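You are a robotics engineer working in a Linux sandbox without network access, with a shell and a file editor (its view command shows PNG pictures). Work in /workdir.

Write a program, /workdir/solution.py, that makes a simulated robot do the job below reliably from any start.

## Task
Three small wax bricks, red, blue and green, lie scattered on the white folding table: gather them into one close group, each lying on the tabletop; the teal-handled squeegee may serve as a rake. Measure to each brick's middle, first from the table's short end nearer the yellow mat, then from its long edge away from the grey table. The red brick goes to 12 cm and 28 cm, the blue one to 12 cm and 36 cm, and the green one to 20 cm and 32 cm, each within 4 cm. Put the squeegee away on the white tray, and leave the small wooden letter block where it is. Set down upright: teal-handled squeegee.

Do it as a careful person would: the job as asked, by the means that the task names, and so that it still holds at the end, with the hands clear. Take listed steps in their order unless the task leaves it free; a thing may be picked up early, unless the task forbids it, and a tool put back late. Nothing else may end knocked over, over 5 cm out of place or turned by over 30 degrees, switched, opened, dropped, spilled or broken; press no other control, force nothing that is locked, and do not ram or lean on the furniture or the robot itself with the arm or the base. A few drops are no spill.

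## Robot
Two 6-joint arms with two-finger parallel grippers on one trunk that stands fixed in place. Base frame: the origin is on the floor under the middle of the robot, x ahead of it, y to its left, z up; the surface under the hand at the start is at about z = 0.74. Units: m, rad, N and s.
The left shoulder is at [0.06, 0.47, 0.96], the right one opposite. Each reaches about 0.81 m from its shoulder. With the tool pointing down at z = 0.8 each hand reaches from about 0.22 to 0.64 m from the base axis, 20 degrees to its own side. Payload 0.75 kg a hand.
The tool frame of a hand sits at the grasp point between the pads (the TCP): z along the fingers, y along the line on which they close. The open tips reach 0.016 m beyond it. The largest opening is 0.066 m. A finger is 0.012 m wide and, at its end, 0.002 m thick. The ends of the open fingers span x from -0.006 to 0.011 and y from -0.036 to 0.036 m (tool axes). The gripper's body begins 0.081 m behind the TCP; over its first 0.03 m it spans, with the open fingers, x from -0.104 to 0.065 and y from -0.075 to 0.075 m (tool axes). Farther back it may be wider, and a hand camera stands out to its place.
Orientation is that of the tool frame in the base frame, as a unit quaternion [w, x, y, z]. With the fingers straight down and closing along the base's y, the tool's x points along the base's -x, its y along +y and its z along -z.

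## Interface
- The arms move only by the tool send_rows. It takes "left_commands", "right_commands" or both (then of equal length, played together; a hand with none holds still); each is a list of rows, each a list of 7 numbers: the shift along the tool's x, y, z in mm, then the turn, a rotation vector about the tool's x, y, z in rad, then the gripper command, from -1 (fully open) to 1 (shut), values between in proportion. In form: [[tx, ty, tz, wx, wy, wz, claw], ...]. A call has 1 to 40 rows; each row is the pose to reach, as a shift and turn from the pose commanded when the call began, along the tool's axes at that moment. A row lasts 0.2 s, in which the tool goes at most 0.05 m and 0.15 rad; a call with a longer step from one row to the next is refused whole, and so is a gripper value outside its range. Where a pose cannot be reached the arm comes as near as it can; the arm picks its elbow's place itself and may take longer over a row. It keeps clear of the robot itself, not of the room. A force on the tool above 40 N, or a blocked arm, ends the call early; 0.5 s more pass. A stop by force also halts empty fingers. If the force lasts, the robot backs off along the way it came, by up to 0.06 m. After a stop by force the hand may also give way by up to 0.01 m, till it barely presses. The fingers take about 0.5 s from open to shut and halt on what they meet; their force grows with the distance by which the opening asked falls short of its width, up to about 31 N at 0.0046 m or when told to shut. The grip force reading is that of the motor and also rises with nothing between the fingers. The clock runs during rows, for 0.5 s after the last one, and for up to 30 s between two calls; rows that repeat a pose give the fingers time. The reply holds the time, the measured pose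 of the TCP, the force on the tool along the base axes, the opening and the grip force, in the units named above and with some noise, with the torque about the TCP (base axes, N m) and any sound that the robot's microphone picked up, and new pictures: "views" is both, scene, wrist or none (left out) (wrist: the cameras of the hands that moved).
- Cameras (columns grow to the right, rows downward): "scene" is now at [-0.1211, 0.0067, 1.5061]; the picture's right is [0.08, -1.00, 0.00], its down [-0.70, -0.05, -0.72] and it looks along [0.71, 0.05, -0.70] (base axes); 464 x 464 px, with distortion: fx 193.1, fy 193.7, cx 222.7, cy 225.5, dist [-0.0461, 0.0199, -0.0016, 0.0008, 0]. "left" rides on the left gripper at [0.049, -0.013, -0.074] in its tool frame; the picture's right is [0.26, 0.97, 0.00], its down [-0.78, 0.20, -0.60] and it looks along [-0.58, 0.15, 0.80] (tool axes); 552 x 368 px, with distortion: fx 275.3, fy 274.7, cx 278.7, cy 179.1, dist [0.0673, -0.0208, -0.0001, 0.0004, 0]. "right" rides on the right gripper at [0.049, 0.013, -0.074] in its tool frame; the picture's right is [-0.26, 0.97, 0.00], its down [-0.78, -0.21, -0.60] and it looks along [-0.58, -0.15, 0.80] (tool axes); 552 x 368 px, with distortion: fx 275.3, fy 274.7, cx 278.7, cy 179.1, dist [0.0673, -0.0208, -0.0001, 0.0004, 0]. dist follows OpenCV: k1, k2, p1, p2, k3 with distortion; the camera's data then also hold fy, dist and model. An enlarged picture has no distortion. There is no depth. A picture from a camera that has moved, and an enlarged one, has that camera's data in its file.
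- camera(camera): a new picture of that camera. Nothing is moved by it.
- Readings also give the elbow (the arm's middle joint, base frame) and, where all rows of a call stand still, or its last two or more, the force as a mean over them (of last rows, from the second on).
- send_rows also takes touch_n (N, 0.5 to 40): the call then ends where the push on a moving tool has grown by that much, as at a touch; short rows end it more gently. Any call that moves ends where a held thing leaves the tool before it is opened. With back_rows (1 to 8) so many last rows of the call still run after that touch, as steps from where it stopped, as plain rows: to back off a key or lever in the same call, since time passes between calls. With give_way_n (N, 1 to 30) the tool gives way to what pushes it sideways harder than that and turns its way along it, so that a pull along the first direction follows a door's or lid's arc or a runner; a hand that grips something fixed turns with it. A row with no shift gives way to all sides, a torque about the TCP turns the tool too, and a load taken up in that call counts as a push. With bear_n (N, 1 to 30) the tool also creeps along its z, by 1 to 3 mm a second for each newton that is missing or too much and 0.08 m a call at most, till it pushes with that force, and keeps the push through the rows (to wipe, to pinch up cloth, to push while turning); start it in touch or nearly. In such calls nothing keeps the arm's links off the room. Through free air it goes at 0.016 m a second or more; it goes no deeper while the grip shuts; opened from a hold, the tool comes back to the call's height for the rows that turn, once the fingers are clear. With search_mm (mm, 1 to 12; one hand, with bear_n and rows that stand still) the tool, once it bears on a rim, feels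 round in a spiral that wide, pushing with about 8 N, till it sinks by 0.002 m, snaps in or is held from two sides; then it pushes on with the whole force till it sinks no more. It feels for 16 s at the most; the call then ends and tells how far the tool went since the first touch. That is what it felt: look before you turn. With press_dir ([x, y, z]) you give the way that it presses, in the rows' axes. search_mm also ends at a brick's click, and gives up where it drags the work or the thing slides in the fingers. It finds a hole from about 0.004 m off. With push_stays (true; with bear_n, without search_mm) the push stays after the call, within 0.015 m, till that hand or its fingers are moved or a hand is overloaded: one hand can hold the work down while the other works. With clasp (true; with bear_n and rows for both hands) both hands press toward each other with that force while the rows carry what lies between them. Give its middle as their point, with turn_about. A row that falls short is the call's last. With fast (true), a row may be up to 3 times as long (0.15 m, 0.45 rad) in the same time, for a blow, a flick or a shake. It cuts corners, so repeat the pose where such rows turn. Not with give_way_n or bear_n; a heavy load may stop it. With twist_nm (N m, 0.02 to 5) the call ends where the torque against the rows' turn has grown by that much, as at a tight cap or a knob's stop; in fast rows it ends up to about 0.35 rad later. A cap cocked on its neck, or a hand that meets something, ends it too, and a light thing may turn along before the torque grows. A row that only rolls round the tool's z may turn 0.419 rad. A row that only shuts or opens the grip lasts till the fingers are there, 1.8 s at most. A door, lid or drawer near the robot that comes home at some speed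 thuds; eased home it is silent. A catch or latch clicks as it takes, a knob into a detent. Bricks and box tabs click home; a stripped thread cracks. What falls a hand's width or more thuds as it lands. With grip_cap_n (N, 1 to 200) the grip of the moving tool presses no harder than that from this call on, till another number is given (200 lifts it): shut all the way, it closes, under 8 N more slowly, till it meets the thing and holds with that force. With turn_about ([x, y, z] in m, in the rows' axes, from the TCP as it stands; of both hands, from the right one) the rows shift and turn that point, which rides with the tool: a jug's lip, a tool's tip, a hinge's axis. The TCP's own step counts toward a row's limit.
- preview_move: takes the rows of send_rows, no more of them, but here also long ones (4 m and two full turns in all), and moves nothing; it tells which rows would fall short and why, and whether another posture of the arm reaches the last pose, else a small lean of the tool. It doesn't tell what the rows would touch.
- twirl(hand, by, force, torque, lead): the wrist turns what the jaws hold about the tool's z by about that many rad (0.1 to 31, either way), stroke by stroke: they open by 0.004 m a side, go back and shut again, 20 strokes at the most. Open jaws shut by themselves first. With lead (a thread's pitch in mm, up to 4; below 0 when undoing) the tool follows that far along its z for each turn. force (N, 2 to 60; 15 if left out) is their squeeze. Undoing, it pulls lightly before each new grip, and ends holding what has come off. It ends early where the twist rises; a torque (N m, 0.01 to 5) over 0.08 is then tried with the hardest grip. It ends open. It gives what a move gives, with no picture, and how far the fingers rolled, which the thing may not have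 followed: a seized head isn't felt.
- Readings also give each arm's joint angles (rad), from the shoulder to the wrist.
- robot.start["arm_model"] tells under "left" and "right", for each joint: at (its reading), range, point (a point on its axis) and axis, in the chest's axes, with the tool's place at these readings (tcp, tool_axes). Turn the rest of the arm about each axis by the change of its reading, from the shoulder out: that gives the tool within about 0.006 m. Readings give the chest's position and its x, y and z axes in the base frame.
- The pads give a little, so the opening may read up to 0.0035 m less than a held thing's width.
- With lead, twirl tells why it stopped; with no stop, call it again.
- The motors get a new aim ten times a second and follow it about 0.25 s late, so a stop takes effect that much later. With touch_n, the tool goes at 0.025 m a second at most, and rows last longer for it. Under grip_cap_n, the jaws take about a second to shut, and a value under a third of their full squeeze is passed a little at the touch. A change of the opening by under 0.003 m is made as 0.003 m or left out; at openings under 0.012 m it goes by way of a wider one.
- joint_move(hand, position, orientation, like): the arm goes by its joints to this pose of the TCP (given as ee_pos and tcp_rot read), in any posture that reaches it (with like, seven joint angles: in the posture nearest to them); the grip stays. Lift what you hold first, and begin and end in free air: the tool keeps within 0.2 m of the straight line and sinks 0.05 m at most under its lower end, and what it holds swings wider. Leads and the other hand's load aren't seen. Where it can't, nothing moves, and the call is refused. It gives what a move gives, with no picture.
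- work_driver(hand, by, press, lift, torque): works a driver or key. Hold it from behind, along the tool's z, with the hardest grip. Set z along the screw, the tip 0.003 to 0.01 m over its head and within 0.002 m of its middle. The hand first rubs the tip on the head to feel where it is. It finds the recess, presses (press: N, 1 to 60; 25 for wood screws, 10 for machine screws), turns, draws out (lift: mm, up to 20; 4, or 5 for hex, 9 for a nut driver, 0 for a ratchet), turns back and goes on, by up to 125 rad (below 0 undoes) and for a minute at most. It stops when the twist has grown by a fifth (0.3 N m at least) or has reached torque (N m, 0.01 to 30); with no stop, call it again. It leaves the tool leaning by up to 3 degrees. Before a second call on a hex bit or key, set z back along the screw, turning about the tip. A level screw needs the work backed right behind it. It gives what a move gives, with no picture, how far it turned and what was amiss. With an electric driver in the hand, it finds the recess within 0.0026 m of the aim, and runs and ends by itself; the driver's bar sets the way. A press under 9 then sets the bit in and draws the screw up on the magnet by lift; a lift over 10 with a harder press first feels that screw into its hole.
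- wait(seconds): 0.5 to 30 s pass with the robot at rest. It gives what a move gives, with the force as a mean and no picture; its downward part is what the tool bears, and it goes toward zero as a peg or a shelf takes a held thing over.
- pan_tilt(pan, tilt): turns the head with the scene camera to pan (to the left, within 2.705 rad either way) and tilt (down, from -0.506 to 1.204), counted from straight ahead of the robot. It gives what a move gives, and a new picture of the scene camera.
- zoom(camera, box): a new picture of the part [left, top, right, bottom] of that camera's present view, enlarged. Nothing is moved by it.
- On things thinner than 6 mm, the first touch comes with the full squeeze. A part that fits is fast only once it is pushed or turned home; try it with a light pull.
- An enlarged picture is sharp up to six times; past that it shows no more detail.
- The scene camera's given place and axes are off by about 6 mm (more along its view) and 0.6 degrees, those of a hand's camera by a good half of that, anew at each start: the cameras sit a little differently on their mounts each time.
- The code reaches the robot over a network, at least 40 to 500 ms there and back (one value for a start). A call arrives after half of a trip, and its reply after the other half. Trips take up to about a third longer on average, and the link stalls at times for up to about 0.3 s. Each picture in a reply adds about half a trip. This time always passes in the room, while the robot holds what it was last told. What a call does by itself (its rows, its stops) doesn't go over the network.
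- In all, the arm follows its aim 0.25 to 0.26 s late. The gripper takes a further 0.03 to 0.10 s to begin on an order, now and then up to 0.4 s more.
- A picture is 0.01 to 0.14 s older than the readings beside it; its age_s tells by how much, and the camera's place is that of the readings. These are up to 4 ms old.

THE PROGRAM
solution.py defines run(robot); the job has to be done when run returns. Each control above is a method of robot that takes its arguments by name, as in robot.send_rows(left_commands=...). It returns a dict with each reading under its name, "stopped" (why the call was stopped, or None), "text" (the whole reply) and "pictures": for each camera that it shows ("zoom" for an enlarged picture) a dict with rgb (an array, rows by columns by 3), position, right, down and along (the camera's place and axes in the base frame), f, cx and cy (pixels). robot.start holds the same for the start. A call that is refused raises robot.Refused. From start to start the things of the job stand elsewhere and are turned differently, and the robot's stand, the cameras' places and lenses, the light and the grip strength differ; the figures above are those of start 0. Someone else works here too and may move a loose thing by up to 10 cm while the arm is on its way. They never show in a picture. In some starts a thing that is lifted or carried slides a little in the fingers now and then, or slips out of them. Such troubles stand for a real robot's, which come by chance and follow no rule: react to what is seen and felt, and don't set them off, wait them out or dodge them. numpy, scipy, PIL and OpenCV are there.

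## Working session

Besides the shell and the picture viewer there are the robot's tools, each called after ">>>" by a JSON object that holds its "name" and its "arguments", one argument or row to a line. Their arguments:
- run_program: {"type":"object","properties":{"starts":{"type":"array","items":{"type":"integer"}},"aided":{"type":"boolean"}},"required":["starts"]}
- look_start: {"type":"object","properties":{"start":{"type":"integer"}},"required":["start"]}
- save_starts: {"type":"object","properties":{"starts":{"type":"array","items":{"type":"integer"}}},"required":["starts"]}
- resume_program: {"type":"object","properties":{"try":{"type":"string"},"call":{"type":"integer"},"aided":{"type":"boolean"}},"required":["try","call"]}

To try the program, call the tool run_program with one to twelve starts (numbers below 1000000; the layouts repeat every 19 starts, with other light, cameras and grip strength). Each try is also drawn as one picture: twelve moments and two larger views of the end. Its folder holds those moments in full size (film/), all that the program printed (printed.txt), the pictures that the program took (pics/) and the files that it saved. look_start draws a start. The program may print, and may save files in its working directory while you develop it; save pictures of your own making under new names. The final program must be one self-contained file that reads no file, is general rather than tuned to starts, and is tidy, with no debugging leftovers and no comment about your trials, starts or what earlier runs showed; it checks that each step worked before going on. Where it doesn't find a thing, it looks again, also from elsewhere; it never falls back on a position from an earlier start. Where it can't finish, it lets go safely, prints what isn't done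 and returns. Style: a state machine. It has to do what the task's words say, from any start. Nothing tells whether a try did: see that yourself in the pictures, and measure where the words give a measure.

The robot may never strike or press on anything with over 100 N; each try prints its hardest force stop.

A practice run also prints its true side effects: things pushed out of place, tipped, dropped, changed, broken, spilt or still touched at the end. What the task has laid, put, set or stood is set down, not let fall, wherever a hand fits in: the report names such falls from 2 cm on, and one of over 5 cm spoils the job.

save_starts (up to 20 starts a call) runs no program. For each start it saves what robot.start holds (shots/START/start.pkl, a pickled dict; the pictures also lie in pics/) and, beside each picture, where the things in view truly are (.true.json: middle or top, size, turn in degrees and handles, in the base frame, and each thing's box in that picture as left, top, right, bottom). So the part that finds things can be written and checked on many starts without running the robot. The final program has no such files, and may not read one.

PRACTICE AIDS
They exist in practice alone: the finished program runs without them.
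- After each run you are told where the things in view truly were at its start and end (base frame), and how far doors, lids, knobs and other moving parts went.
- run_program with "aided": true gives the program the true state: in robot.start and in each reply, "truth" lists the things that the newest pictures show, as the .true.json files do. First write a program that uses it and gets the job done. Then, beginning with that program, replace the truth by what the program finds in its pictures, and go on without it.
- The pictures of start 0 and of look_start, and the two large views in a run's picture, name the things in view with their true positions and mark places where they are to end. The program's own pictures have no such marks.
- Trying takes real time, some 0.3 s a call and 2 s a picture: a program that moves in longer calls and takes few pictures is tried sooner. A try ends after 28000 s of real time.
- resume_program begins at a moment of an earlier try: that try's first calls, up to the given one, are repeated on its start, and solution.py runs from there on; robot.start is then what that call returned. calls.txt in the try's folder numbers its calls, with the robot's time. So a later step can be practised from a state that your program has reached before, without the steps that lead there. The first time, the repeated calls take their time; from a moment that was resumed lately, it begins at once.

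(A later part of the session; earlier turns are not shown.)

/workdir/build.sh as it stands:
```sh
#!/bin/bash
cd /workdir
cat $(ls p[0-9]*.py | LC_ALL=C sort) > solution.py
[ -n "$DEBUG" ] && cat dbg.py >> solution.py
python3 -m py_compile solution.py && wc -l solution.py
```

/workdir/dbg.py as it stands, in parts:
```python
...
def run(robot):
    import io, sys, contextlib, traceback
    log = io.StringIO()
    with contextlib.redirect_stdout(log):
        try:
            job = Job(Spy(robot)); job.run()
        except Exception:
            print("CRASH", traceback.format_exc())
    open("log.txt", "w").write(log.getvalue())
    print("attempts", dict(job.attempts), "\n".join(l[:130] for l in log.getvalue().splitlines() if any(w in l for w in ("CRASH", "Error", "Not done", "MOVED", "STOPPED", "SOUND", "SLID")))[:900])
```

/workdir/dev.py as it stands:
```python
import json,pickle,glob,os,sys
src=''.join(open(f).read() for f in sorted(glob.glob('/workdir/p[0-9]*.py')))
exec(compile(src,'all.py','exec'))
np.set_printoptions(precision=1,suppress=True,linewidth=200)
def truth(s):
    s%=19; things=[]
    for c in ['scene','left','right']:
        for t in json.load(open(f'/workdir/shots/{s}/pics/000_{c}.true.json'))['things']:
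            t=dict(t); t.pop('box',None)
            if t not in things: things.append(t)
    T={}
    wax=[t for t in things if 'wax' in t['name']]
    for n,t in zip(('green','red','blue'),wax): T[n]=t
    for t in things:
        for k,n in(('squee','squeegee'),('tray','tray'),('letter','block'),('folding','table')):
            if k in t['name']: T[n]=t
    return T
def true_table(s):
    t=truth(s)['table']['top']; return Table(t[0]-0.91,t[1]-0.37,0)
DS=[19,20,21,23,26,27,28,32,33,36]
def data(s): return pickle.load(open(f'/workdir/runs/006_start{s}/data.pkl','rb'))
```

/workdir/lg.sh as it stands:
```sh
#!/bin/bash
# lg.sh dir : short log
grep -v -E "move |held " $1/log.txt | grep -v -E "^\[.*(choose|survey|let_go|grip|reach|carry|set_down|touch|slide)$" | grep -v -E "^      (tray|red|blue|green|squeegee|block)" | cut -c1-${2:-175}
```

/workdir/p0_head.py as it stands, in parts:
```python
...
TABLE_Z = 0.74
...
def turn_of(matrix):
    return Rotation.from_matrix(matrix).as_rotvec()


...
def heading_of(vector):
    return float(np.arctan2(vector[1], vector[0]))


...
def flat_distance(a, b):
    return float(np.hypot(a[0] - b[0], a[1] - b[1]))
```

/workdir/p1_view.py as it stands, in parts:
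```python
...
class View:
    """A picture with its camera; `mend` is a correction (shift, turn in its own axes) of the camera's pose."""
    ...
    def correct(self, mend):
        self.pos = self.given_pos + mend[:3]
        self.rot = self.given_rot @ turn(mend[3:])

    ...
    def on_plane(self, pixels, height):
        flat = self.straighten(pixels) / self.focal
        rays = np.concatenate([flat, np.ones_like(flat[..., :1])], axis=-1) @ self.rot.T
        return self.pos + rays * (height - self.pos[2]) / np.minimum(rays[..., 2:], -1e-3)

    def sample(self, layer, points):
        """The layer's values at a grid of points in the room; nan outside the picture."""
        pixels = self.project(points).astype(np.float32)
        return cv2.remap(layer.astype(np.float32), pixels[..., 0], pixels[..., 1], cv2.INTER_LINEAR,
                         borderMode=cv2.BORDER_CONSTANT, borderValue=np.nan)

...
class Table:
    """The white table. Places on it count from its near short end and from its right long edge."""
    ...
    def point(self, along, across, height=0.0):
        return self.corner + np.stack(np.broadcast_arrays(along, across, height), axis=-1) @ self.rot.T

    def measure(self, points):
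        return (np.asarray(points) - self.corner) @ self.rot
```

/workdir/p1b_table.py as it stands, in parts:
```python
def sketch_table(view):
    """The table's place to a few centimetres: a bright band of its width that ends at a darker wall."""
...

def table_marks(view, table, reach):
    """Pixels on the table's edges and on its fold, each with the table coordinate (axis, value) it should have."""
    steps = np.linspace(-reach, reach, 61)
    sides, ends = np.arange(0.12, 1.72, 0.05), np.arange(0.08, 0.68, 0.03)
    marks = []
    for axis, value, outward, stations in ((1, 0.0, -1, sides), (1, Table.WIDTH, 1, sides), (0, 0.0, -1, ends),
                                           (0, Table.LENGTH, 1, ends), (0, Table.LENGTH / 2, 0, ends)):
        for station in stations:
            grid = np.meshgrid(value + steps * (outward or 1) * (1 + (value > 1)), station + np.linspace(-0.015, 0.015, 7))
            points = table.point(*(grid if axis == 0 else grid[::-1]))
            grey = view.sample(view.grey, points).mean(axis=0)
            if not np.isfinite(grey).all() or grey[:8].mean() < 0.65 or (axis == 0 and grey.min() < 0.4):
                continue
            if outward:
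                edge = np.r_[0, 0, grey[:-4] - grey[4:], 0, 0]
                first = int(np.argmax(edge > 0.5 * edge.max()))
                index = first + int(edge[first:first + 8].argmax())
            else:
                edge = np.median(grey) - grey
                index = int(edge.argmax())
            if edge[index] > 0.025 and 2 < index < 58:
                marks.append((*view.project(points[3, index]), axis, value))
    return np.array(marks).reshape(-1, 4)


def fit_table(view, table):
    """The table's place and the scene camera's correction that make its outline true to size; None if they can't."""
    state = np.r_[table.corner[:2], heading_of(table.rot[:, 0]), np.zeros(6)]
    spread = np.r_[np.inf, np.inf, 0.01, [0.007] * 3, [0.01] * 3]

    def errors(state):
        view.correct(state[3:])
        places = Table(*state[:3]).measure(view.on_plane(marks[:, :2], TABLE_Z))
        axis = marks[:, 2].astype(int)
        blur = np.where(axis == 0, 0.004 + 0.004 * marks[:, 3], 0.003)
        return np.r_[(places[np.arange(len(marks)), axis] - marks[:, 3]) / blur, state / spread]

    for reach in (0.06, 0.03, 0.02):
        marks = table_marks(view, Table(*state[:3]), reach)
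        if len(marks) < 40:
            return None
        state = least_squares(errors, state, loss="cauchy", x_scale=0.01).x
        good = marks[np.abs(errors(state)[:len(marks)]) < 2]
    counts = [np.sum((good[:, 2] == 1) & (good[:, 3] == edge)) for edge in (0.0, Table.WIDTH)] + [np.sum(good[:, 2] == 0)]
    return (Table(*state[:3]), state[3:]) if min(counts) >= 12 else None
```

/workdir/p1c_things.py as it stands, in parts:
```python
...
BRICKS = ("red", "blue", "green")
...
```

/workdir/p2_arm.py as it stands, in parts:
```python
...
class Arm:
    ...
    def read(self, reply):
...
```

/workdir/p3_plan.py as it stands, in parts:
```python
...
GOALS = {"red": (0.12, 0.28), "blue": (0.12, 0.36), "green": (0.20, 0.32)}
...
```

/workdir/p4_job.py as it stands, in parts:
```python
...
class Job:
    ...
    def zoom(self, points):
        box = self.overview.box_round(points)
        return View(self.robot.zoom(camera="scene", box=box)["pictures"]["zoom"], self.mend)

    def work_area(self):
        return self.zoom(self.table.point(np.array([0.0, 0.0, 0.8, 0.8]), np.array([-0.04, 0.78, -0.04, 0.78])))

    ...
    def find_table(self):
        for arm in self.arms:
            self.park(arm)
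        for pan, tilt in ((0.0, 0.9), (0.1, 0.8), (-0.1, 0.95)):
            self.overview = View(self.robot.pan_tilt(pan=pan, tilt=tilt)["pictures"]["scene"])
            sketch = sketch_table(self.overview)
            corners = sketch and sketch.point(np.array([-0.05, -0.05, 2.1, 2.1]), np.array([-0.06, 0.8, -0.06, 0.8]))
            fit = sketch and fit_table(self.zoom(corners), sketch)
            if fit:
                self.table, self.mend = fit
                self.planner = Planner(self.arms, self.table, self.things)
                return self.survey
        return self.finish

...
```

```bash
cd /workdir && ls runs/012_start47 | grep -v pkl; python3 -c "
from dev import *
print(truth(47)['table'])"; cat ev1.py; ./lg.sh runs/012_start47; grep -h -A1 SEAT runs/012_*/log.txt | cut -c1-150
```

```text
calls.txt
film
film.png
log.txt
pics
printed.txt
solution.py
{'name': 'white folding table', 'top': [1.24, -0.051, 0.74], 'size': [1.68, 0.66], 'yaw': 180.0}
exec(open('dev.py').read())
import time
E={}
for s in DS:
    D=data(s); t0=time.time(); tt=true_table(s); T=truth(s)
    sk=sketch_table(View(D['full'])); v=View(D['wide']); r=fit_table(v,sk)
    if r is None: print(s,'none'); continue
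    t,m=r; v=View(D['zoom'],m); o=''
    def on(p):
        a,c,_=t.measure(p); return -0.02<a<0.88 and -0.05<c<0.74
    for n in('red','blue','green','squeegee','block'):
        th=find_thing(v,n,on,SCENE_SPREAD)
        if th is None: o+=' | none'; continue
        if n not in T: continue
        e=(t.measure(th.pos)-tt.measure(T[n]['centre']))*1000; ye=wrap(np.degrees(th.heading)-T[n]['yaw']-(0 if n=='squeegee' else 90),180)
        o+=f' | {n[:2]} {e[0]:4.0f}{e[1]:4.0f} {ye:3.0f}° {th.misfit:.2f}'
    print(s,o,f'{time.time()-t0:.1f}s')
[0s #0] find_table
   PLAN carry right lean 0 cost 0.2 final True red [ 0.468 -0.323  0.749] hd -69 tilt 0.0 mis 0.00 -> red [ 0.481 -0.136  0.749] hd -90 tilt 0.0 mis 0.00
    #10 sight red [ 0.462 -0.325  0.747] hd -73 tilt 2.8 mis 0.02 off [-6.694 -1.962 -2.28 ] up [ 2.114 -1.81 ]
    #12 sight red [ 0.463 -0.33   0.747] hd -74 tilt 5.4 mis 0.01 off [ 1.496 -5.294  0.174] up [ 2.642 -4.707]
    opening 0.0432
   PLAN draw left lean 44 cost 6.2 blue [0.668 0.112 0.749] hd 26 tilt 0.0 mis 0.10 [-0.187 -0.154  0.   ]
    #37 sight blue [0.667 0.113 0.741] hd 28 tilt 2.4 mis 0.02 off [-0.991  1.142 -8.095] up [ 2.339 -0.634]
    #39 sight blue [0.668 0.113 0.743] hd 28 tilt 2.5 mis 0.02 off [ 1.094 -0.645  1.774] up [ 2.456 -0.633]
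   PLAN draw left lean 38 cost 4.2 blue [0.561 0.018 0.749] hd 14 tilt 0.0 mis 0.11 [-0.079 -0.067  0.   ]
    #61 sight blue [0.559 0.02  0.74 ] hd 16 tilt 1.9 mis 0.02 off [-1.113  1.949 -8.571] up [ 1.854 -0.362]
    #63 sight blue [0.561 0.019 0.742] hd 16 tilt 2.1 mis 0.01 off [ 1.688 -0.776  1.833] up [ 1.998 -0.759]
   PLAN draw right lean 44 cost 5.6 green [ 0.645 -0.077  0.749] hd 5 tilt 0.0 mis 0.14 [-0.079 -0.024  0.   ]
    #81 sight green [ 0.647 -0.086  0.75 ] hd 2 tilt 2.9 mis 0.02 off [ 1.618 -9.845  1.317] up [ 1.07  -2.656]
    #83 sight green [ 0.647 -0.086  0.751] hd 1 tilt 2.7 mis 0.02 off [-0.121  0.901  0.709] up [ 1.098 -2.473]
   PLAN carry right lean 24 cost 7.0 final False squeegee [ 0.454 -0.21   0.775] hd -7 tilt 0.1 mis 0.00 -> squeegee [0.45  0.025 0.775] hd 20 tilt 0.0 mis 0.00
    #103 sight squeegee [ 0.445 -0.217  0.768] hd -10 tilt 2.8 mis 0.03 off [-9.746 -6.248 -6.463] up [ 2.27  -1.603]
    #105 sight squeegee [ 0.448 -0.219  0.771] hd -10 tilt 2.9 mis 0.02 off [ 2.901 -2.08   2.441] up [ 1.935 -2.143]
    opening 0.0317
    #136 SEAT squeegee [0.443 0.021 0.778] hd 23 tilt 0.0 mis 0.04 foot-tray [  42.097 -144.674]
        TRUE [  42. -144.   26.] tilt 0 askew -86.0
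   PLAN carry left lean 24 cost 2.7 final True squeegee [0.446 0.022 0.775] hd 23 tilt 0.0 mis 0.00 -> squeegee [0.4   0.166 0.787] hd -36 tilt 0.0 mis 0.00
    #146 sight squeegee [0.442 0.033 0.768] hd 25 tilt 1.8 mis 0.03 off [-3.674 10.777 -6.455] up [1.639 0.721]
    #148 sight squeegee [0.444 0.032 0.769] hd 25 tilt 2.0 mis 0.02 off [ 1.565 -0.298  0.412] up [ 1.955 -0.022]
    opening 0.0317
[207s #178] centre
    #179 SEAT squeegee [0.396 0.173 0.788] hd -38 tilt 2.9 mis 0.03 foot-tray [-5.479  8.943]
        TRUE [-7.  5. 41.] tilt 3 askew 31.0
    #188 SEAT squeegee [0.399 0.164 0.787] hd -37 tilt 1.3 mis 0.03 foot-tray [-1.42  -0.973]
        TRUE [-3. -1. 38.] tilt 1 askew 31.0
    #190 SEAT squeegee [0.399 0.164 0.787] hd -37 tilt 1.3 mis 0.03 foot-tray [-1.487 -1.061]
        TRUE [-2. -1. 38.] tilt 0 askew 31.0
[222s #195] finish
    #166 SEAT squeegee [ 0.43  -0.032  0.777] hd 98 tilt 0.8 mis 0.02 foot-tray [   0.471 -283.891]
        TRUE [   2. -283.   26.] tilt 0 askew -66.0
--
    #211 SEAT squeegee [0.424 0.255 0.79 ] hd 22 tilt 0.2 mis 0.03 foot-tray [-5.33   3.325]
        TRUE [-4.  1. 38.] tilt 1 askew 36.0
--
    #219 SEAT squeegee [0.43  0.253 0.79 ] hd 25 tilt 1.0 mis 0.04 foot-tray [-0.145  2.778]
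        TRUE [ 2. -3. 38.] tilt 1 askew 36.0
--
    #221 SEAT squeegee [0.431 0.251 0.79 ] hd 23 tilt 2.8 mis 0.04 foot-tray [0.397 1.031]
        TRUE [ 3. -4. 38.] tilt 0 askew 36.0
--
    #116 SEAT squeegee [ 0.366 -0.073  0.778] hd 140 tilt 0.8 mis 0.01 foot-tray [ -59.493 -375.948]
        TRUE [ -59. -373.   26.] tilt 0 askew 14.0
--
    #170 SEAT squeegee [0.424 0.309 0.79 ] hd -89 tilt 2.1 mis 0.02 foot-tray [-2.128  6.411]
        TRUE [-3.  5. 41.] tilt 3 askew -34.0
--
    #179 SEAT squeegee [0.425 0.301 0.79 ] hd -90 tilt 1.1 mis 0.02 foot-tray [ 0.547 -2.308]
        TRUE [ 0.  0. 38.] tilt 0 askew -35.0
--
    #181 SEAT squeegee [0.425 0.301 0.79 ] hd -89 tilt 0.2 mis 0.02 foot-tray [-0.317 -2.241]
        TRUE [ 0.  0. 38.] tilt 0 askew -35.0
--
    #128 SEAT squeegee [ 0.339 -0.013  0.778] hd -15 tilt 0.1 mis 0.03 foot-tray [ -24.151 -158.368]
        TRUE [ -25. -158.   26.] tilt 0 askew 81.0
--
    #169 SEAT squeegee [0.365 0.136 0.79 ] hd 50 tilt 2.8 mis 0.01 foot-tray [  1.667 -10.926]
        TRUE [-1. -9. 41.] tilt 3 askew -34.0
--
    #178 SEAT squeegee [0.362 0.147 0.79 ] hd 50 tilt 2.2 mis 0.02 foot-tray [-1.03   0.704]
        TRUE [-3.  2. 38.] tilt 1 askew -34.0
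--
    #180 SEAT squeegee [0.362 0.146 0.79 ] hd 50 tilt 1.3 mis 0.02 foot-tray [-0.745  0.537]
        TRUE [-2.  2. 38.] tilt 0 askew -34.0
--
    #136 SEAT squeegee [0.443 0.021 0.778] hd 23 tilt 0.0 mis 0.04 foot-tray [  42.097 -144.674]
        TRUE [  42. -144.   26.] tilt 0 askew -86.0
--
    #179 SEAT squeegee [0.396 0.173 0.788] hd -38 tilt 2.9 mis 0.03 foot-tray [-5.479  8.943]
        TRUE [-7.  5. 41.] tilt 3 askew 31.0
--
    #188 SEAT squeegee [0.399 0.164 0.787] hd -37 tilt 1.3 mis 0.03 foot-tray [-1.42  -0.973]
        TRUE [-3. -1. 38.] tilt 1 askew 31.0
--
    #190 SEAT squeegee [0.399 0.164 0.787] hd -37 tilt 1.3 mis 0.03 foot-tray [-1.487 -1.061]
        TRUE [-2. -1. 38.] tilt 0 askew 31.0
```

View /workdir/runs/012_start47/film.png

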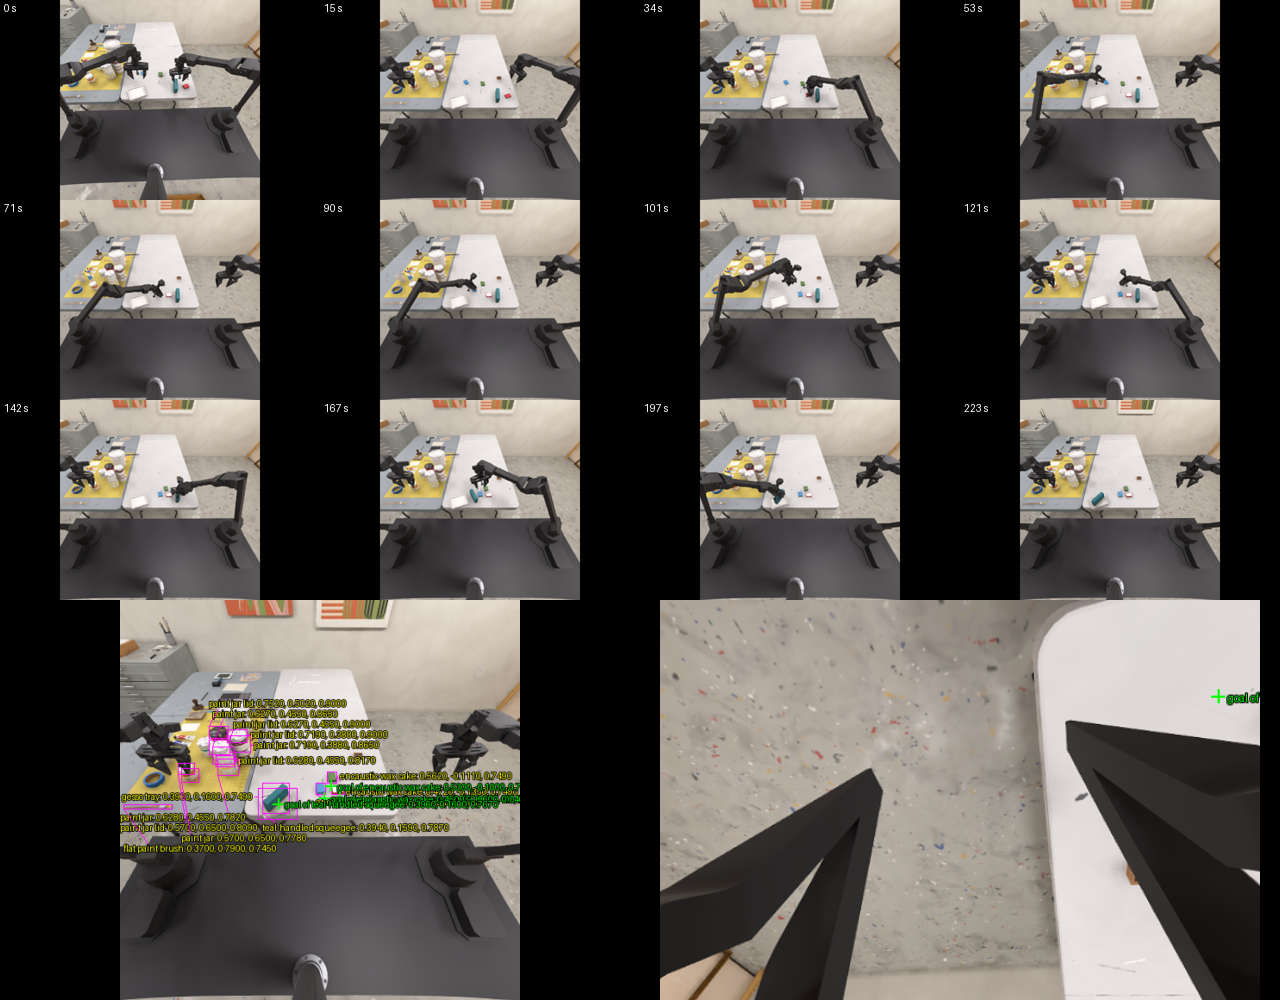

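```bash
cd /workdir && python3 ev1.py; cat > t2.py <<'EOF'
from dev import *
import pickle
np.set_printoptions(precision=3,suppress=True)
for d in sorted(glob.glob('runs/0[01][089 2]_start*')):
    fs=sorted(glob.glob(d+'/pic*.pkl'))
    if len(fs)<3: continue
    s=int(d.split('start')[-1]); st=pickle.load(open(fs[-1],'rb')).get('state')
    if not st: continue
    tt=true_table(s); print(d, 'corner-true', (st[4][0]-tt.corner)*1000, 'yaw',np.degrees(heading_of(st[4][1][:,0])).round(2), 'mend',st[3]*1000)
EOF
python3 t2.py
```

```text
19  | re    2  -1   1° 0.14 | bl    3   2   0° 0.14 | gr    2   1   0° 0.17 | sq    1  -1  -0° 0.10 | bl    1  -0   0° 0.05 0.4s
20  | re    3  -2   0° 0.15 | bl    5   2   0° 0.09 | gr    4  -0   1° 0.17 | sq    3  -1  -1° 0.12 | bl    2  -1  -1° 0.19 0.4s
21  | re    3  -1   1° 0.17 | bl    1   2  -1° 0.14 | gr    2   1  -1° 0.17 | sq    3  -1   1° 0.10 | bl    2   0  -0° 0.17 0.5s
23  | re   -0  -2   0° 0.12 | bl    3  -0  -0° 0.10 | gr    1  -1   1° 0.16 | sq   -0  -3  -0° 0.08 | bl    0  -2  -0° 0.07 0.4s
26 none
27  | re    4  -0   0° 0.13 | bl    3   3   1° 0.12 | gr    4   0   2° 0.19 | sq    4  -1   0° 0.09 | bl    4  -0   0° 0.07 0.4s
28  | re    1  -3   1° 0.11 | bl    1   1   0° 0.09 | gr    1   0  -0° 0.12 | sq    1  -1  -1° 0.09 | bl    3  -2   0° 0.05 0.3s
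32  | re    7  -1   3° 0.18 | bl    4   3  -0° 0.10 | gr    6   2   6° 0.26 | sq    5  -2  -0° 0.07 0.5s
33  | re    3   0   1° 0.11 | bl    2   2   0° 0.12 | gr    2   0   2° 0.16 | sq    2  -0  -2° 0.13 | bl    1   0  -1° 0.06 0.4s
36  | re    5   0   0° 0.14 | bl    2   2  -0° 0.10 | gr    3   2   2° 0.19 | sq    3  -0   1° 0.10 | bl    4   1  -0° 0.05 0.4s
runs/009_start38 corner-true [-3.857  0.755  0.   ] yaw -0.11 mend [  0.     -0.     12.525 -10.543   0.032  -2.424]
runs/009_start39 corner-true [-11.115  -3.05    0.   ] yaw -0.22 mend [  0.      0.      9.433  -5.304 -11.673  -0.347]
runs/009_start40 corner-true [-3.717 -8.188  0.   ] yaw 0.02 mend [-0.    -0.     1.89  -2.055 10.513 -4.092]
runs/009_start42 corner-true [7.638 6.793 0.   ] yaw 0.15 mend [-0.    -0.     8.424  8.542 -2.557 10.218]
runs/009_start43 corner-true [-4.934 -6.178  0.   ] yaw -0.23 mend [-0.     0.    11.215 -1.276  0.151 -6.343]
runs/009_start47 corner-true [26.031  3.616  0.   ] yaw 0.02 mend [-0.     0.    -4.103 -8.975  1.879 -0.994]
runs/010_start39 corner-true [-12.258  -4.273   0.   ] yaw -0.25 mend [ -0.      0.      9.747  -5.484 -10.462  -0.666]
runs/010_start42 corner-true [7.869 7.424 0.   ] yaw 0.12 mend [ 0.    -0.     6.763  9.626 -3.295 11.28 ]
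runs/010_start45 corner-true [ 1.966 -0.382  0.   ] yaw 0.27 mend [ 0.    -0.    11.292 -9.88   3.333  2.701]
runs/010_start47 corner-true [29.013  3.567  0.   ] yaw 0.02 mend [-0.     0.    -6.411 -7.267  1.969 -1.088]
runs/012_start39 corner-true [-11.115  -3.05    0.   ] yaw -0.22 mend [  0.      0.      9.433  -5.304 -11.673  -0.347]
runs/012_start42 corner-true [7.649 7.366 0.   ] yaw 0.13 mend [ 0.     0.     8.062  8.824 -2.946 10.747]
runs/012_start45 corner-true [ 4.528 -3.222  0.   ] yaw 0.23 mend [ 0.    -0.     8.844 -8.567  6.263  0.893]
runs/012_start47 corner-true [31.244  4.837  0.   ] yaw 0.02 mend [ 0.    -0.    -6.364 -7.342  0.989 -0.374]
```

```bash
cd /workdir && ls runs/012_start47/*.pkl | head -4; cat > t3.py <<'EOF'
from dev import *
import pickle
np.set_printoptions(precision=3,suppress=True)
L=[]
for d in sys.argv[1:]:
    fs=sorted(glob.glob(d+'/pic*.pkl')); s=int(d.split('start')[-1])
    P=[pickle.load(open(f,'rb'))['pictures'] for f in fs[:2]]
    sk=sketch_table(View(P[0]['scene'])); v=View(P[1]['zoom']); t,m=fit_table(v,sk); tt=true_table(s)
    print(s,'sketch',(sk.corner-tt.corner)*1000,'fit',(t.corner-tt.corner)*1000)
    k=2; im=cv2.resize(P[1]['zoom']['rgb'][...,::-1],None,fx=k,fy=k,interpolation=cv2.INTER_CUBIC)
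    for x,y,a,val in table_marks(v,t,0.02): cv2.circle(im,(int((x+.5)*k),int((y+.5)*k)),2,(0,0,255),-1)
    L.append(cv2.resize(im,(928,928)) if im.shape[0]!=928 or im.shape[1]!=928 else im)
cv2.imwrite('my/a.png',np.hstack(L))
EOF
python3 t3.py runs/012_start47 runs/012_start42
```

```text
runs/012_start47/pic004.pkl
runs/012_start47/pic005.pkl
runs/012_start47/pic006.pkl
runs/012_start47/pic009.pkl
47 sketch [130.   1.   0.] fit [31.244  4.837  0.   ]
42 sketch [-55.06  -11.117   0.   ] fit [7.649 7.366 0.   ]
```

View /workdir/my/a.png

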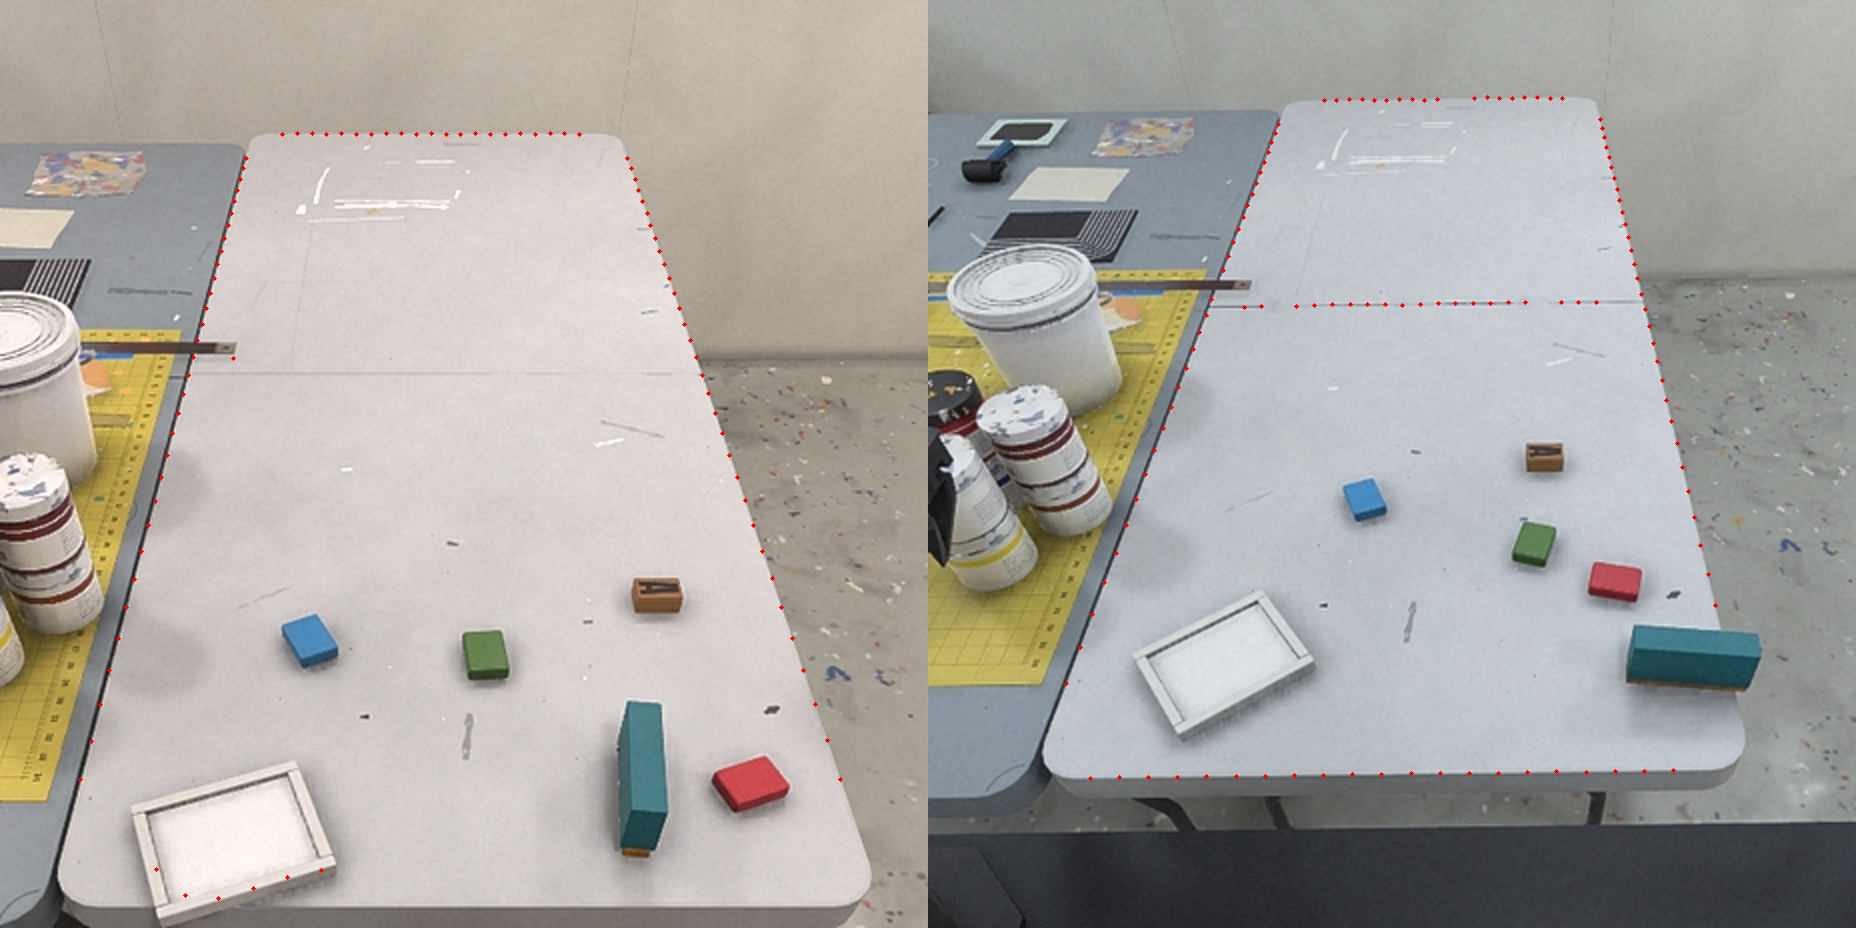

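```bash
cd /workdir && python3 - <<'EOF'
s=open('p1b_table.py').read()
s=s.replace("for reach in (0.06, 0.03, 0.02):","for reach in (0.06, 0.06, 0.06, 0.03, 0.02):")
s=s.replace("[np.sum(good[:, 2] == 0)]","[np.sum((good[:, 2] == 0) & (good[:, 3] < Table.LENGTH))]")
s=s.replace("    return (Table(*state[:3]), state[3:]) if min(counts) >= 12 else None","    if os.environ.get('TV'): print([int(np.sum((good[:,2]==a)&(good[:,3]==v))) for a,v in ((1,0),(1,Table.WIDTH),(0,0),(0,Table.LENGTH/2),(0,Table.LENGTH))],end=' ')\n    return (Table(*state[:3]), state[3:]) if min(counts) >= 10 else None")
open('p1b_table.py','w').write(s)
EOF
cat > t4.py <<'EOF'
from dev import *
import pickle
os.environ['TV']='1'
np.set_printoptions(precision=0,suppress=True)
S={}
for s in DS: D=data(s); S[s]=(D['full'],D['wide'])
for d in sorted(glob.glob('runs/*_start*')):
    fs=sorted(glob.glob(d+'/pic*.pkl')); s=int(d.split('start')[-1])
    if len(fs)<3: continue
    P=[pickle.load(open(f,'rb'))['pictures'] for f in fs[:2]]
    if 'scene' in P[0] and 'zoom' in P[1]: S[s]=(P[0]['scene'],P[1]['zoom'])
for s,(a,b) in S.items():
    if len(sys.argv)>1 and s<int(sys.argv[1]): continue
    sk=sketch_table(View(a)); v=View(b); tt=true_table(s); print(s,end=' ')
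    r=fit_table(v,sk)
    o=[]
    for st in np.arange(0.08,0.68,0.03):
        g=v.sample(v.grey,(r[0] if r else tt).point(*np.meshgrid(0.9+np.linspace(-.02,.02,61),st+np.linspace(-.015,.015,7)))).mean(axis=0); o.append(np.median(g)-g.min())
    print('sketch',(sk.corner-tt.corner)[:2]*1000,'fit',r and (r[0].corner-tt.corner)[:2]*1000,'fold contrast %.3f'%np.median(o), b['rgb'].shape, round(b['f']))
EOF
python3 t4.py
```

```text
19 [28, 31, 0, 14, 0] sketch [ 68. -26.] fit [ 1. -2.] fold contrast 0.078 (464, 464, 3) 340
20 [32, 31, 0, 17, 18] sketch [10. -5.] fit [-0.  8.] fold contrast 0.068 (464, 464, 3) 338
21 [31, 31, 18, 14, 10] sketch [10.  5.] fit [ 3. -6.] fold contrast 0.064 (464, 464, 3) 339
23 [30, 31, 21, 15, 16] sketch [40.  5.] fit [8. 9.] fold contrast 0.087 (464, 464, 3) 340
26 [32, 32, 0, 0, 8] sketch [100. -15.] fit None fold contrast 0.044 (464, 464, 3) 340
27 [32, 31, 0, 19, 17] sketch [ 50. -15.] fit [7. 2.] fold contrast 0.147 (464, 464, 3) 340
28 [32, 31, 18, 14, 16] sketch [ 33. -10.] fit [  2. -11.] fold contrast 0.050 (464, 464, 3) 340
32 [30, 31, 0, 14, 13] sketch [52. -9.] fit [-9. -6.] fold contrast 0.041 (464, 464, 3) 339
33 [32, 31, 21, 14, 0] sketch [-30.   5.] fit [-1. -3.] fold contrast 0.067 (464, 464, 3) 338
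36 [31, 31, 0, 16, 7] sketch [ 48. -21.] fit [ 2. -4.] fold contrast 0.067 (464, 464, 3) 339
22 [31, 31, 20, 18, 16] sketch [ 78. -14.] fit [-3. -3.] fold contrast 0.095 (464, 464, 3) 461
25 [30, 31, 0, 17, 0] sketch [ 50. -10.] fit [-7. -4.] fold contrast 0.098 (464, 464, 3) 435
38 [28, 31, 0, 21, 21] sketch [ 68. -16.] fit [-4.  0.] fold contrast 0.154 (464, 464, 3) 424
39 [32, 31, 0, 19, 21] sketch [ 14. -18.] fit [-11.  -3.] fold contrast 0.275 (464, 464, 3) 396
40 [31, 31, 18, 21, 11] sketch [30.  0.] fit [-4. -8.] fold contrast 0.088 (464, 464, 3) 445
42 [30, 31, 21, 19, 18] sketch [-55. -11.] fit [8. 7.] fold contrast 0.082 (464, 464, 3) 416
43 [32, 31, 21, 18, 14] sketch [-18.   0.] fit [-5. -6.] fold contrast 0.113 (464, 464, 3) 432
47 [32, 14, 2, 0, 21] sketch [130.   1.] fit None fold contrast 0.015 (464, 464, 3) 496
45 [32, 31, 0, 18, 14] sketch [50.  0.] fit [ 4. -5.] fold contrast 0.119 (464, 464, 3) 437
```

```bash
cd /workdir && cat > t5.py <<'EOF'
from dev import *
import pickle,dev
np.set_printoptions(precision=0,suppress=True)
D=data(26); S={26:(D['full'],D['wide'])}
fs=sorted(glob.glob('runs/012_start47/pic*.pkl')); P=[pickle.load(open(f,'rb'))['pictures'] for f in fs[:2]]; S[47]=(P[0]['scene'],P[1]['zoom'])
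L=[]
for s,(a,b) in S.items():
    tt=true_table(s); tm=dev.table_marks
    def spy(v,t,r):
        global last
        m=tm(v,t,r); last=m; print(s,r,(t.corner-tt.corner)[:2]*1000,(v.pos-v.given_pos)*1000,np.round(1000*turn_of(v.given_rot.T@v.rot)),[int(np.sum((m[:,2]==a)&(m[:,3]==x))) for a,x in ((1,0),(1,Table.WIDTH),(0,0),(0,0.9),(0,1.8))]); return m
    dev.table_marks=spy
    fit_table(View(b),sketch_table(View(a))); dev.table_marks=tm
    k=2; im=cv2.resize(b['rgb'][...,::-1],None,fx=k,fy=k,interpolation=cv2.INTER_CUBIC)
    for x,y,a,val in last: cv2.circle(im,(int((x+.5)*k),int((y+.5)*k)),2,(0,0,255),-1)
    L.append(im)
cv2.imwrite('my/a.png',np.hstack(L)[::1])
EOF
python3 t5.py
```

```text
26 0.06 [100. -15.] [0. 0. 0.] [0. 0. 0.] [30, 32, 4, 1, 12]
26 0.06 [87. 39.] [-0. -0. 14.] [ -6. -40.  29.] [30, 31, 5, 4, 9]
26 0.06 [90. 44.] [ 0. -0. 17.] [ -7. -44.  32.] [30, 31, 5, 3, 8]
26 0.03 [90. 41.] [ 0. -0. 15.] [ -6. -41.  30.] [32, 31, 5, 0, 18]
26 0.02 [35.  2.] [-0. -0.  5.] [-7. -7.  4.] [32, 32, 0, 0, 8]
47 0.06 [130.   1.] [0. 0. 0.] [0. 0. 0.] [32, 32, 9, 1, 21]
47 0.06 [117.  13.] [  0.  -0. -25.] [11. -3. -3.] [32, 32, 9, 1, 21]
47 0.06 [118.  13.] [ -0.  -0. -26.] [11. -4. -2.] [32, 32, 9, 1, 21]
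47 0.03 [117.  13.] [  0.  -0. -26.] [11. -3. -3.] [32, 31, 4, 1, 21]
47 0.02 [114.  15.] [ -0.  -0. -28.] [12. -4. -2.] [32, 30, 3, 0, 21]
```

View /workdir/my/a.png

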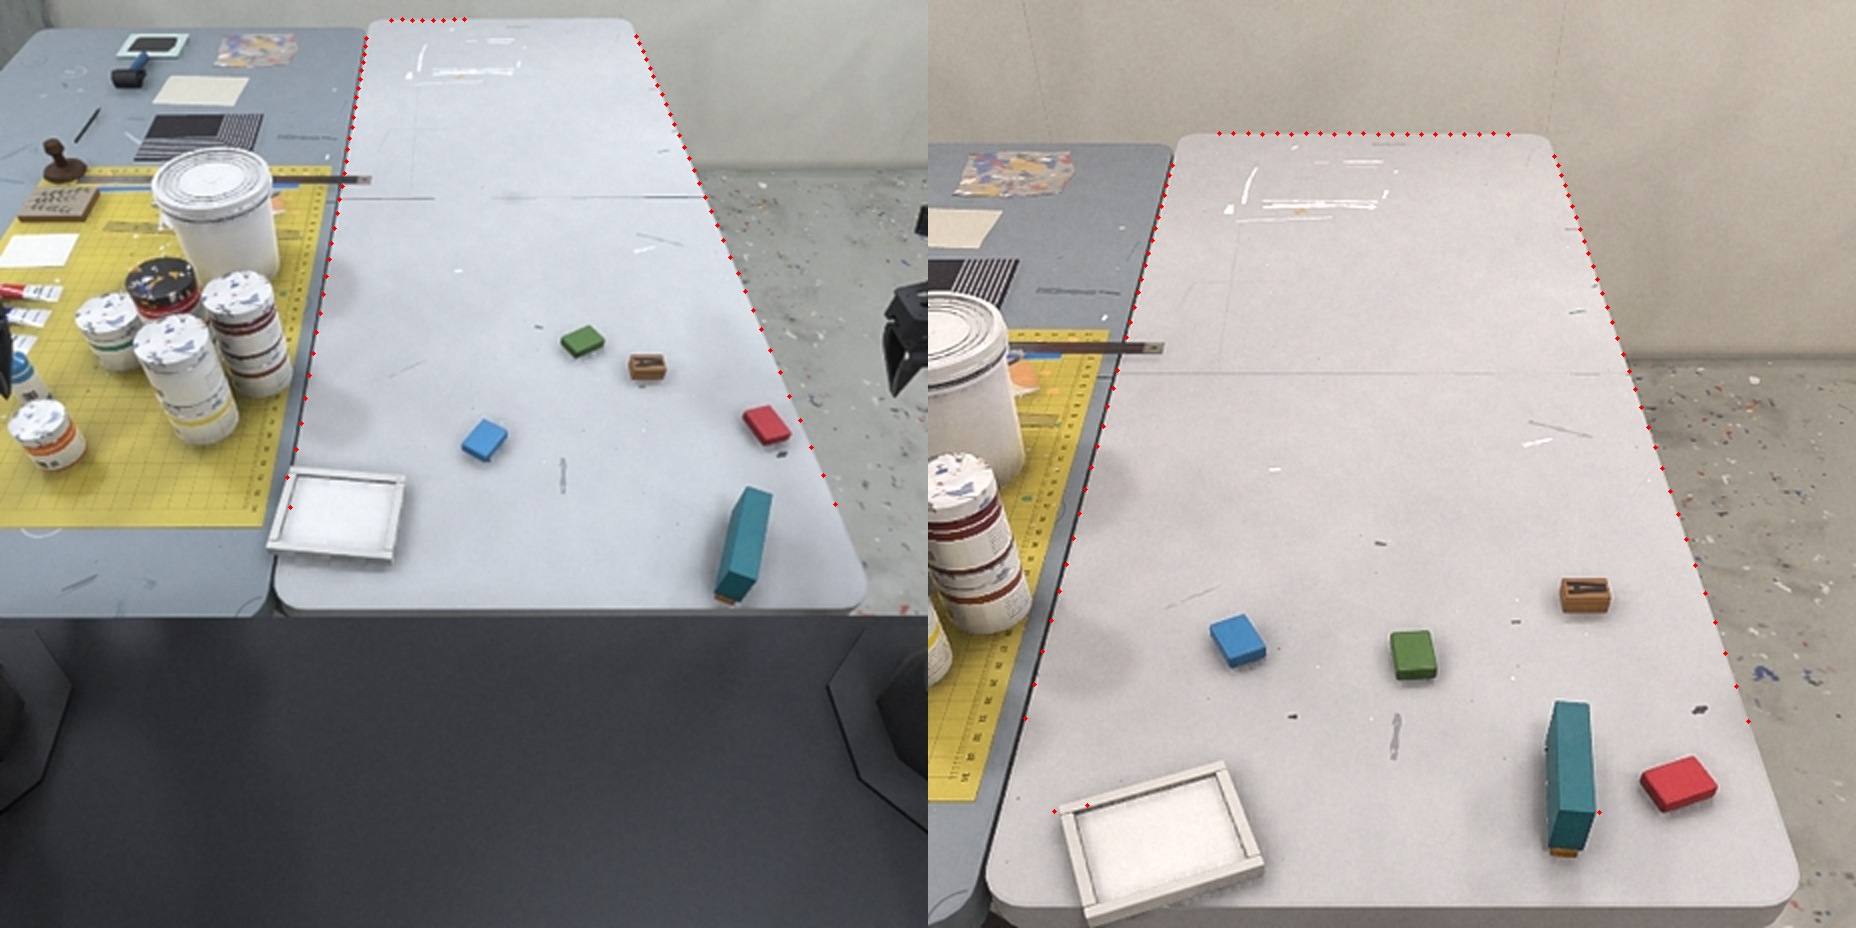

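```bash
cd /workdir && python3 - <<'EOF'
s=open('p1b_table.py').read()
s=s[:s.index('def table_marks')]+'''# The table's lines: which coordinate is fixed on it, its value, and the way out of the table (0 for the fold).
RIGHT_EDGE, LEFT_EDGE = (1, 0.0, -1), (1, Table.WIDTH, 1)
NEAR_END, FOLD, FAR_END = (0, 0.0, -1), (0, Table.LENGTH / 2, 0), (0, Table.LENGTH, 1)


def line_marks(view, table, line, reach):
    """Rays (camera axes) to where the picture shows one of the table's lines, each followed by that line."""
    axis, value, outward = line
    steps = np.linspace(-reach, reach, 61) * (outward or 1) * (2 if line == FAR_END else 1)
    marks = []
    for station in np.arange(0.12, 1.72, 0.05) if axis else np.arange(0.08, 0.68, 0.03):
        grid = np.meshgrid(value + steps, station + np.linspace(-0.015, 0.015, 7))
        points = table.point(*(grid[::-1] if axis else grid))
        grey = view.sample(view.grey, points).mean(axis=0)
        if not np.isfinite(grey).all() or grey[:8].mean() < 0.65 or (axis == 0 and grey.min() < 0.4):
            continue
        if outward:
            edge = np.r_[0, 0, grey[:-4] - grey[4:], 0, 0]
            first = int(np.argmax(edge > 0.5 * edge.max()))
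            index = first + int(edge[first:first + 8].argmax())
        else:
            edge = np.median(grey) - grey
            index = int(edge.argmax())
        if edge[index] > 0.025 and 2 < index < 58:
            marks.append((*(points[3, index] - view.pos) @ view.rot, *line))
    return marks


def fit_table(zoom, table):
    """The table's place and the scene camera's correction that make its outline true to size; None if they can't.

    `zoom` gives an enlarged view of some points."""
    state = np.r_[table.corner[:2], heading_of(table.rot[:, 0]), np.zeros(6)]
    spread = np.r_[np.inf, np.inf, 0.01, [0.007] * 3, [0.01] * 3]
    whole = zoom(table.patch(-0.15, 2.0))
    views = {RIGHT_EDGE: whole, LEFT_EDGE: whole, FAR_END: whole}

    def errors(state):
        whole.correct(state[3:])
        places = Table(*state[:3]).measure(whole.along_rays(marks[:, :3], TABLE_Z))
        axis, value = marks[:, 3].astype(int), marks[:, 4]
        blur = np.where(axis == 0, 0.004 + 0.004 * value, 0.003)
        return np.r_[(places[np.arange(len(marks)), axis] - value) / blur, state / spread]

    for step, reach in enumerate((0.06, 0.03, 0.07, 0.03, 0.02)):
        if step == 2:
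            views.update({NEAR_END: whole, FOLD: zoom(table.patch(0.8, 1.0))})
        for view in views.values():
            view.correct(state[3:])
        marks = np.array([mark for line, view in views.items() for mark in line_marks(view, table, line, reach)])
        if len(marks) < 40:
            return None
        state = least_squares(errors, state, loss="cauchy", x_scale=0.01).x
        table = Table(*state[:3])
    good = Counter(tuple(line) for line in marks[np.abs(errors(state)[:len(marks)]) < 2, 3:])
    return (table, state[3:]) if min(good[RIGHT_EDGE], good[LEFT_EDGE], good[NEAR_END] + good[FOLD]) >= 10 else None
'''
open('p1b_table.py','w').write(s)
s=open('p1_view.py').read()
s=s.replace('''        rays = np.concatenate([flat, np.ones_like(flat[..., :1])], axis=-1) @ self.rot.T
        return self.pos''','''        return self.along_rays(np.concatenate([flat, np.ones_like(flat[..., :1])], axis=-1), height)

    def along_rays(self, rays, height):
        """Where rays, given in the camera's axes, come down to `height`."""
        rays = rays @ self.rot.T
        return self.pos''')
s=s.replace('''    def measure(self, points):''','''    def patch(self, first, last):
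        """The corners of a stretch of the table, with a margin at its sides."""
        return self.point(np.array([first, first, last, last]), np.array([-0.05, self.WIDTH + 0.05] * 2))

    def measure(self, points):''')
open('p1_view.py','w').write(s)
s=open('p4_job.py').read()
s=s.replace('''            corners = sketch and sketch.point(np.array([-0.05, -0.05, 2.1, 2.1]), np.array([-0.06, 0.8, -0.06, 0.8]))
            fit = sketch and fit_table(self.zoom(corners), sketch)
''','''            fit = sketch and fit_table(self.zoom, sketch)
''')
s=s.replace("self.zoom(self.table.point(np.array([0.0, 0.0, 0.8, 0.8]), np.array([-0.04, 0.78, -0.04, 0.78])))","self.zoom(self.table.patch(0.0, 0.8))")
open('p4_job.py','w').write(s)
EOF
cat > t4.py <<'EOF'
from dev import *
import pickle,dev
np.set_printoptions(precision=0,suppress=True)
S={}
for s in DS: D=data(s); S[s]=(D['full'],D['wide'],D['wide'])
for d in sorted(glob.glob('runs/*_start*')):
    fs=sorted(glob.glob(d+'/pic*.pkl')); s=int(d.split('start')[-1])
    if len(fs)<3: continue
    P=[pickle.load(open(f,'rb'))['pictures'] for f in fs[:3]]
    if 'scene' in P[0] and 'zoom' in P[1]: S[s]=(P[0]['scene'],P[1]['zoom'],P[2 if d>'runs/013' else 1]['zoom'])
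C=dev.Counter
def spy(it):
    c=C(it); print([c[l] for l in (RIGHT_EDGE,LEFT_EDGE,NEAR_END,FOLD,FAR_END)],end=' '); return c
dev.Counter=spy
for s,(a,*b) in S.items():
    if len(sys.argv)>1 and s<int(sys.argv[1]): continue
    sk=sketch_table(View(a)); tt=true_table(s); print(s,end=' '); it=iter(b)
    r=fit_table(lambda p: View(next(it)),sk)
    print('sketch',(sk.corner-tt.corner)[:2]*1000,'fit',r and (r[0].corner-tt.corner)[:2]*1000, r and r[1][2:]*1000)
EOF
python3 t4.py
```

```text
19 [28, 31, 0, 14, 0] sketch [ 68. -26.] fit [ 1. -1.] [-4. -1. -7.  5.]
20 [32, 31, 0, 17, 18] sketch [10. -5.] fit [0. 8.] [11. -3. -1. -2.]
21 [31, 31, 18, 14, 10] sketch [10.  5.] fit [ 3. -6.] [ 9. -1. 10. -9.]
23 [30, 31, 21, 15, 16] sketch [40.  5.] fit [ 8. 10.] [14. -5.  3. -4.]
26 [32, 30, 0, 14, 9] sketch [100. -15.] fit [  3. -10.] [  6. -11.   2.  -2.]
27 [32, 31, 0, 19, 17] sketch [ 50. -15.] fit [6. 2.] [10. -7. -6.  6.]
28 [32, 31, 19, 14, 16] sketch [ 33. -10.] fit [  2. -12.] [10. -5. -4.  2.]
32 [30, 31, 0, 14, 14] sketch [52. -9.] fit [-9. -6.] [ -1.  -6.   0. -14.]
33 [32, 31, 21, 14, 0] sketch [-30.   5.] fit [-1. -2.] [ 2.  9.  6. -4.]
36 [31, 31, 0, 16, 6] sketch [ 48. -21.] fit [ 2. -4.] [ 8. -4. -1.  6.]
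22 [31, 31, 20, 17, 16] sketch [ 78. -14.] fit [-3. -3.] [ 3. -9.  2.  3.]
25 [30, 31, 0, 17, 0] sketch [ 50. -10.] fit [-7. -5.] [-6. -1. -7.  6.]
38 [28, 31, 0, 21, 21] sketch [ 68. -16.] fit [-4.  1.] [ 12. -10.   0.  -3.]
39 [32, 31, 0, 19, 21] sketch [ 14. -18.] fit [-11.  -2.] [ 10.  -6. -12.  -0.]
40 [31, 31, 18, 21, 12] sketch [30.  0.] fit [-4. -7.] [ 3. -3.  9. -3.]
42 [30, 31, 21, 19, 17] sketch [-55. -11.] fit [8. 7.] [ 8.  9. -3. 11.]
43 [32, 31, 21, 18, 14] sketch [-18.   0.] fit [-5. -6.] [11. -1.  0. -6.]
47 [32, 31, 3, 16, 21] sketch [130.   1.] fit [5. 4.] [ -0. -12.   1.  -0.]
45 [32, 31, 0, 18, 16] sketch [50.  0.] fit [ 4. -4.] [ 9. -9.  6.  1.]
```

```bash
cd /workdir
python3 - <<'EOF'
s=open('dbg.py').read()
s=s.replace('''    open("log.txt", "w").write(log.getvalue())''','''    open("log.txt", "w").write(log.getvalue())
    pickle.dump((job.robot.truth, {n: (t.pos, t.rot) for n, t in job.things.items()}, job.table and (job.table.corner, job.table.rot)), open("end.pkl", "wb"))''')
s=s.replace('l[:130] for l in','l[:75] for l in').replace('[:900])','[:500])')
open('dbg.py','w').write(s)
EOF
cat > sc.py <<'EOF'
from dev import *
import pickle
np.set_printoptions(precision=0,suppress=True)
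for d in sorted(sum((glob.glob(f'runs/{a}_start*') for a in sys.argv[1:]),[]),key=lambda d:int(d.split('start')[-1])):
    s=int(d.split('start')[-1]); T,th,tb=pickle.load(open(d+'/end.pkl','rb')); tt=true_table(s); o=f'{s} L{s%19}'
    t=Table(*tb[0][:2],heading_of(tb[1][:,0]))
    o+=f' corner {(t.corner-tt.corner)[:2]*1000} own '+' '.join(f'{1000*flat_distance(th[n][0],t.point(*GOALS[n])):.0f}' if n in th else '-' for n in BRICKS)
    if T:
        wax=[x for x in T if 'wax' in x['name']]; o+=' true '
        for n in BRICKS:
            w=min(wax,key=lambda x:flat_distance(x['centre'],th[n][0])); o+=f"{1000*flat_distance(w['centre'],tt.point(*GOALS[n])):.0f} "
        q=[x for x in T if 'squee' in x['name']][0]; r=[x for x in T if 'tray' in x['name']][0]
        o+=f"sq {(np.array(q['centre'])-r['centre'])*1000} tilt {q.get('tilt')}"
    log=open(d+'/log.txt').read()
    print(o,'| plans',log.count('PLAN'),'none',log.count('sight None'),'seatnone',log.count('SEAT None'),'search',log.count('] search'),'notok',log.count('ok False'),'ND' if 'Not done' in log else '')
EOF
DEBUG=1 ./build.sh
```

```text
1306 solution.py
```

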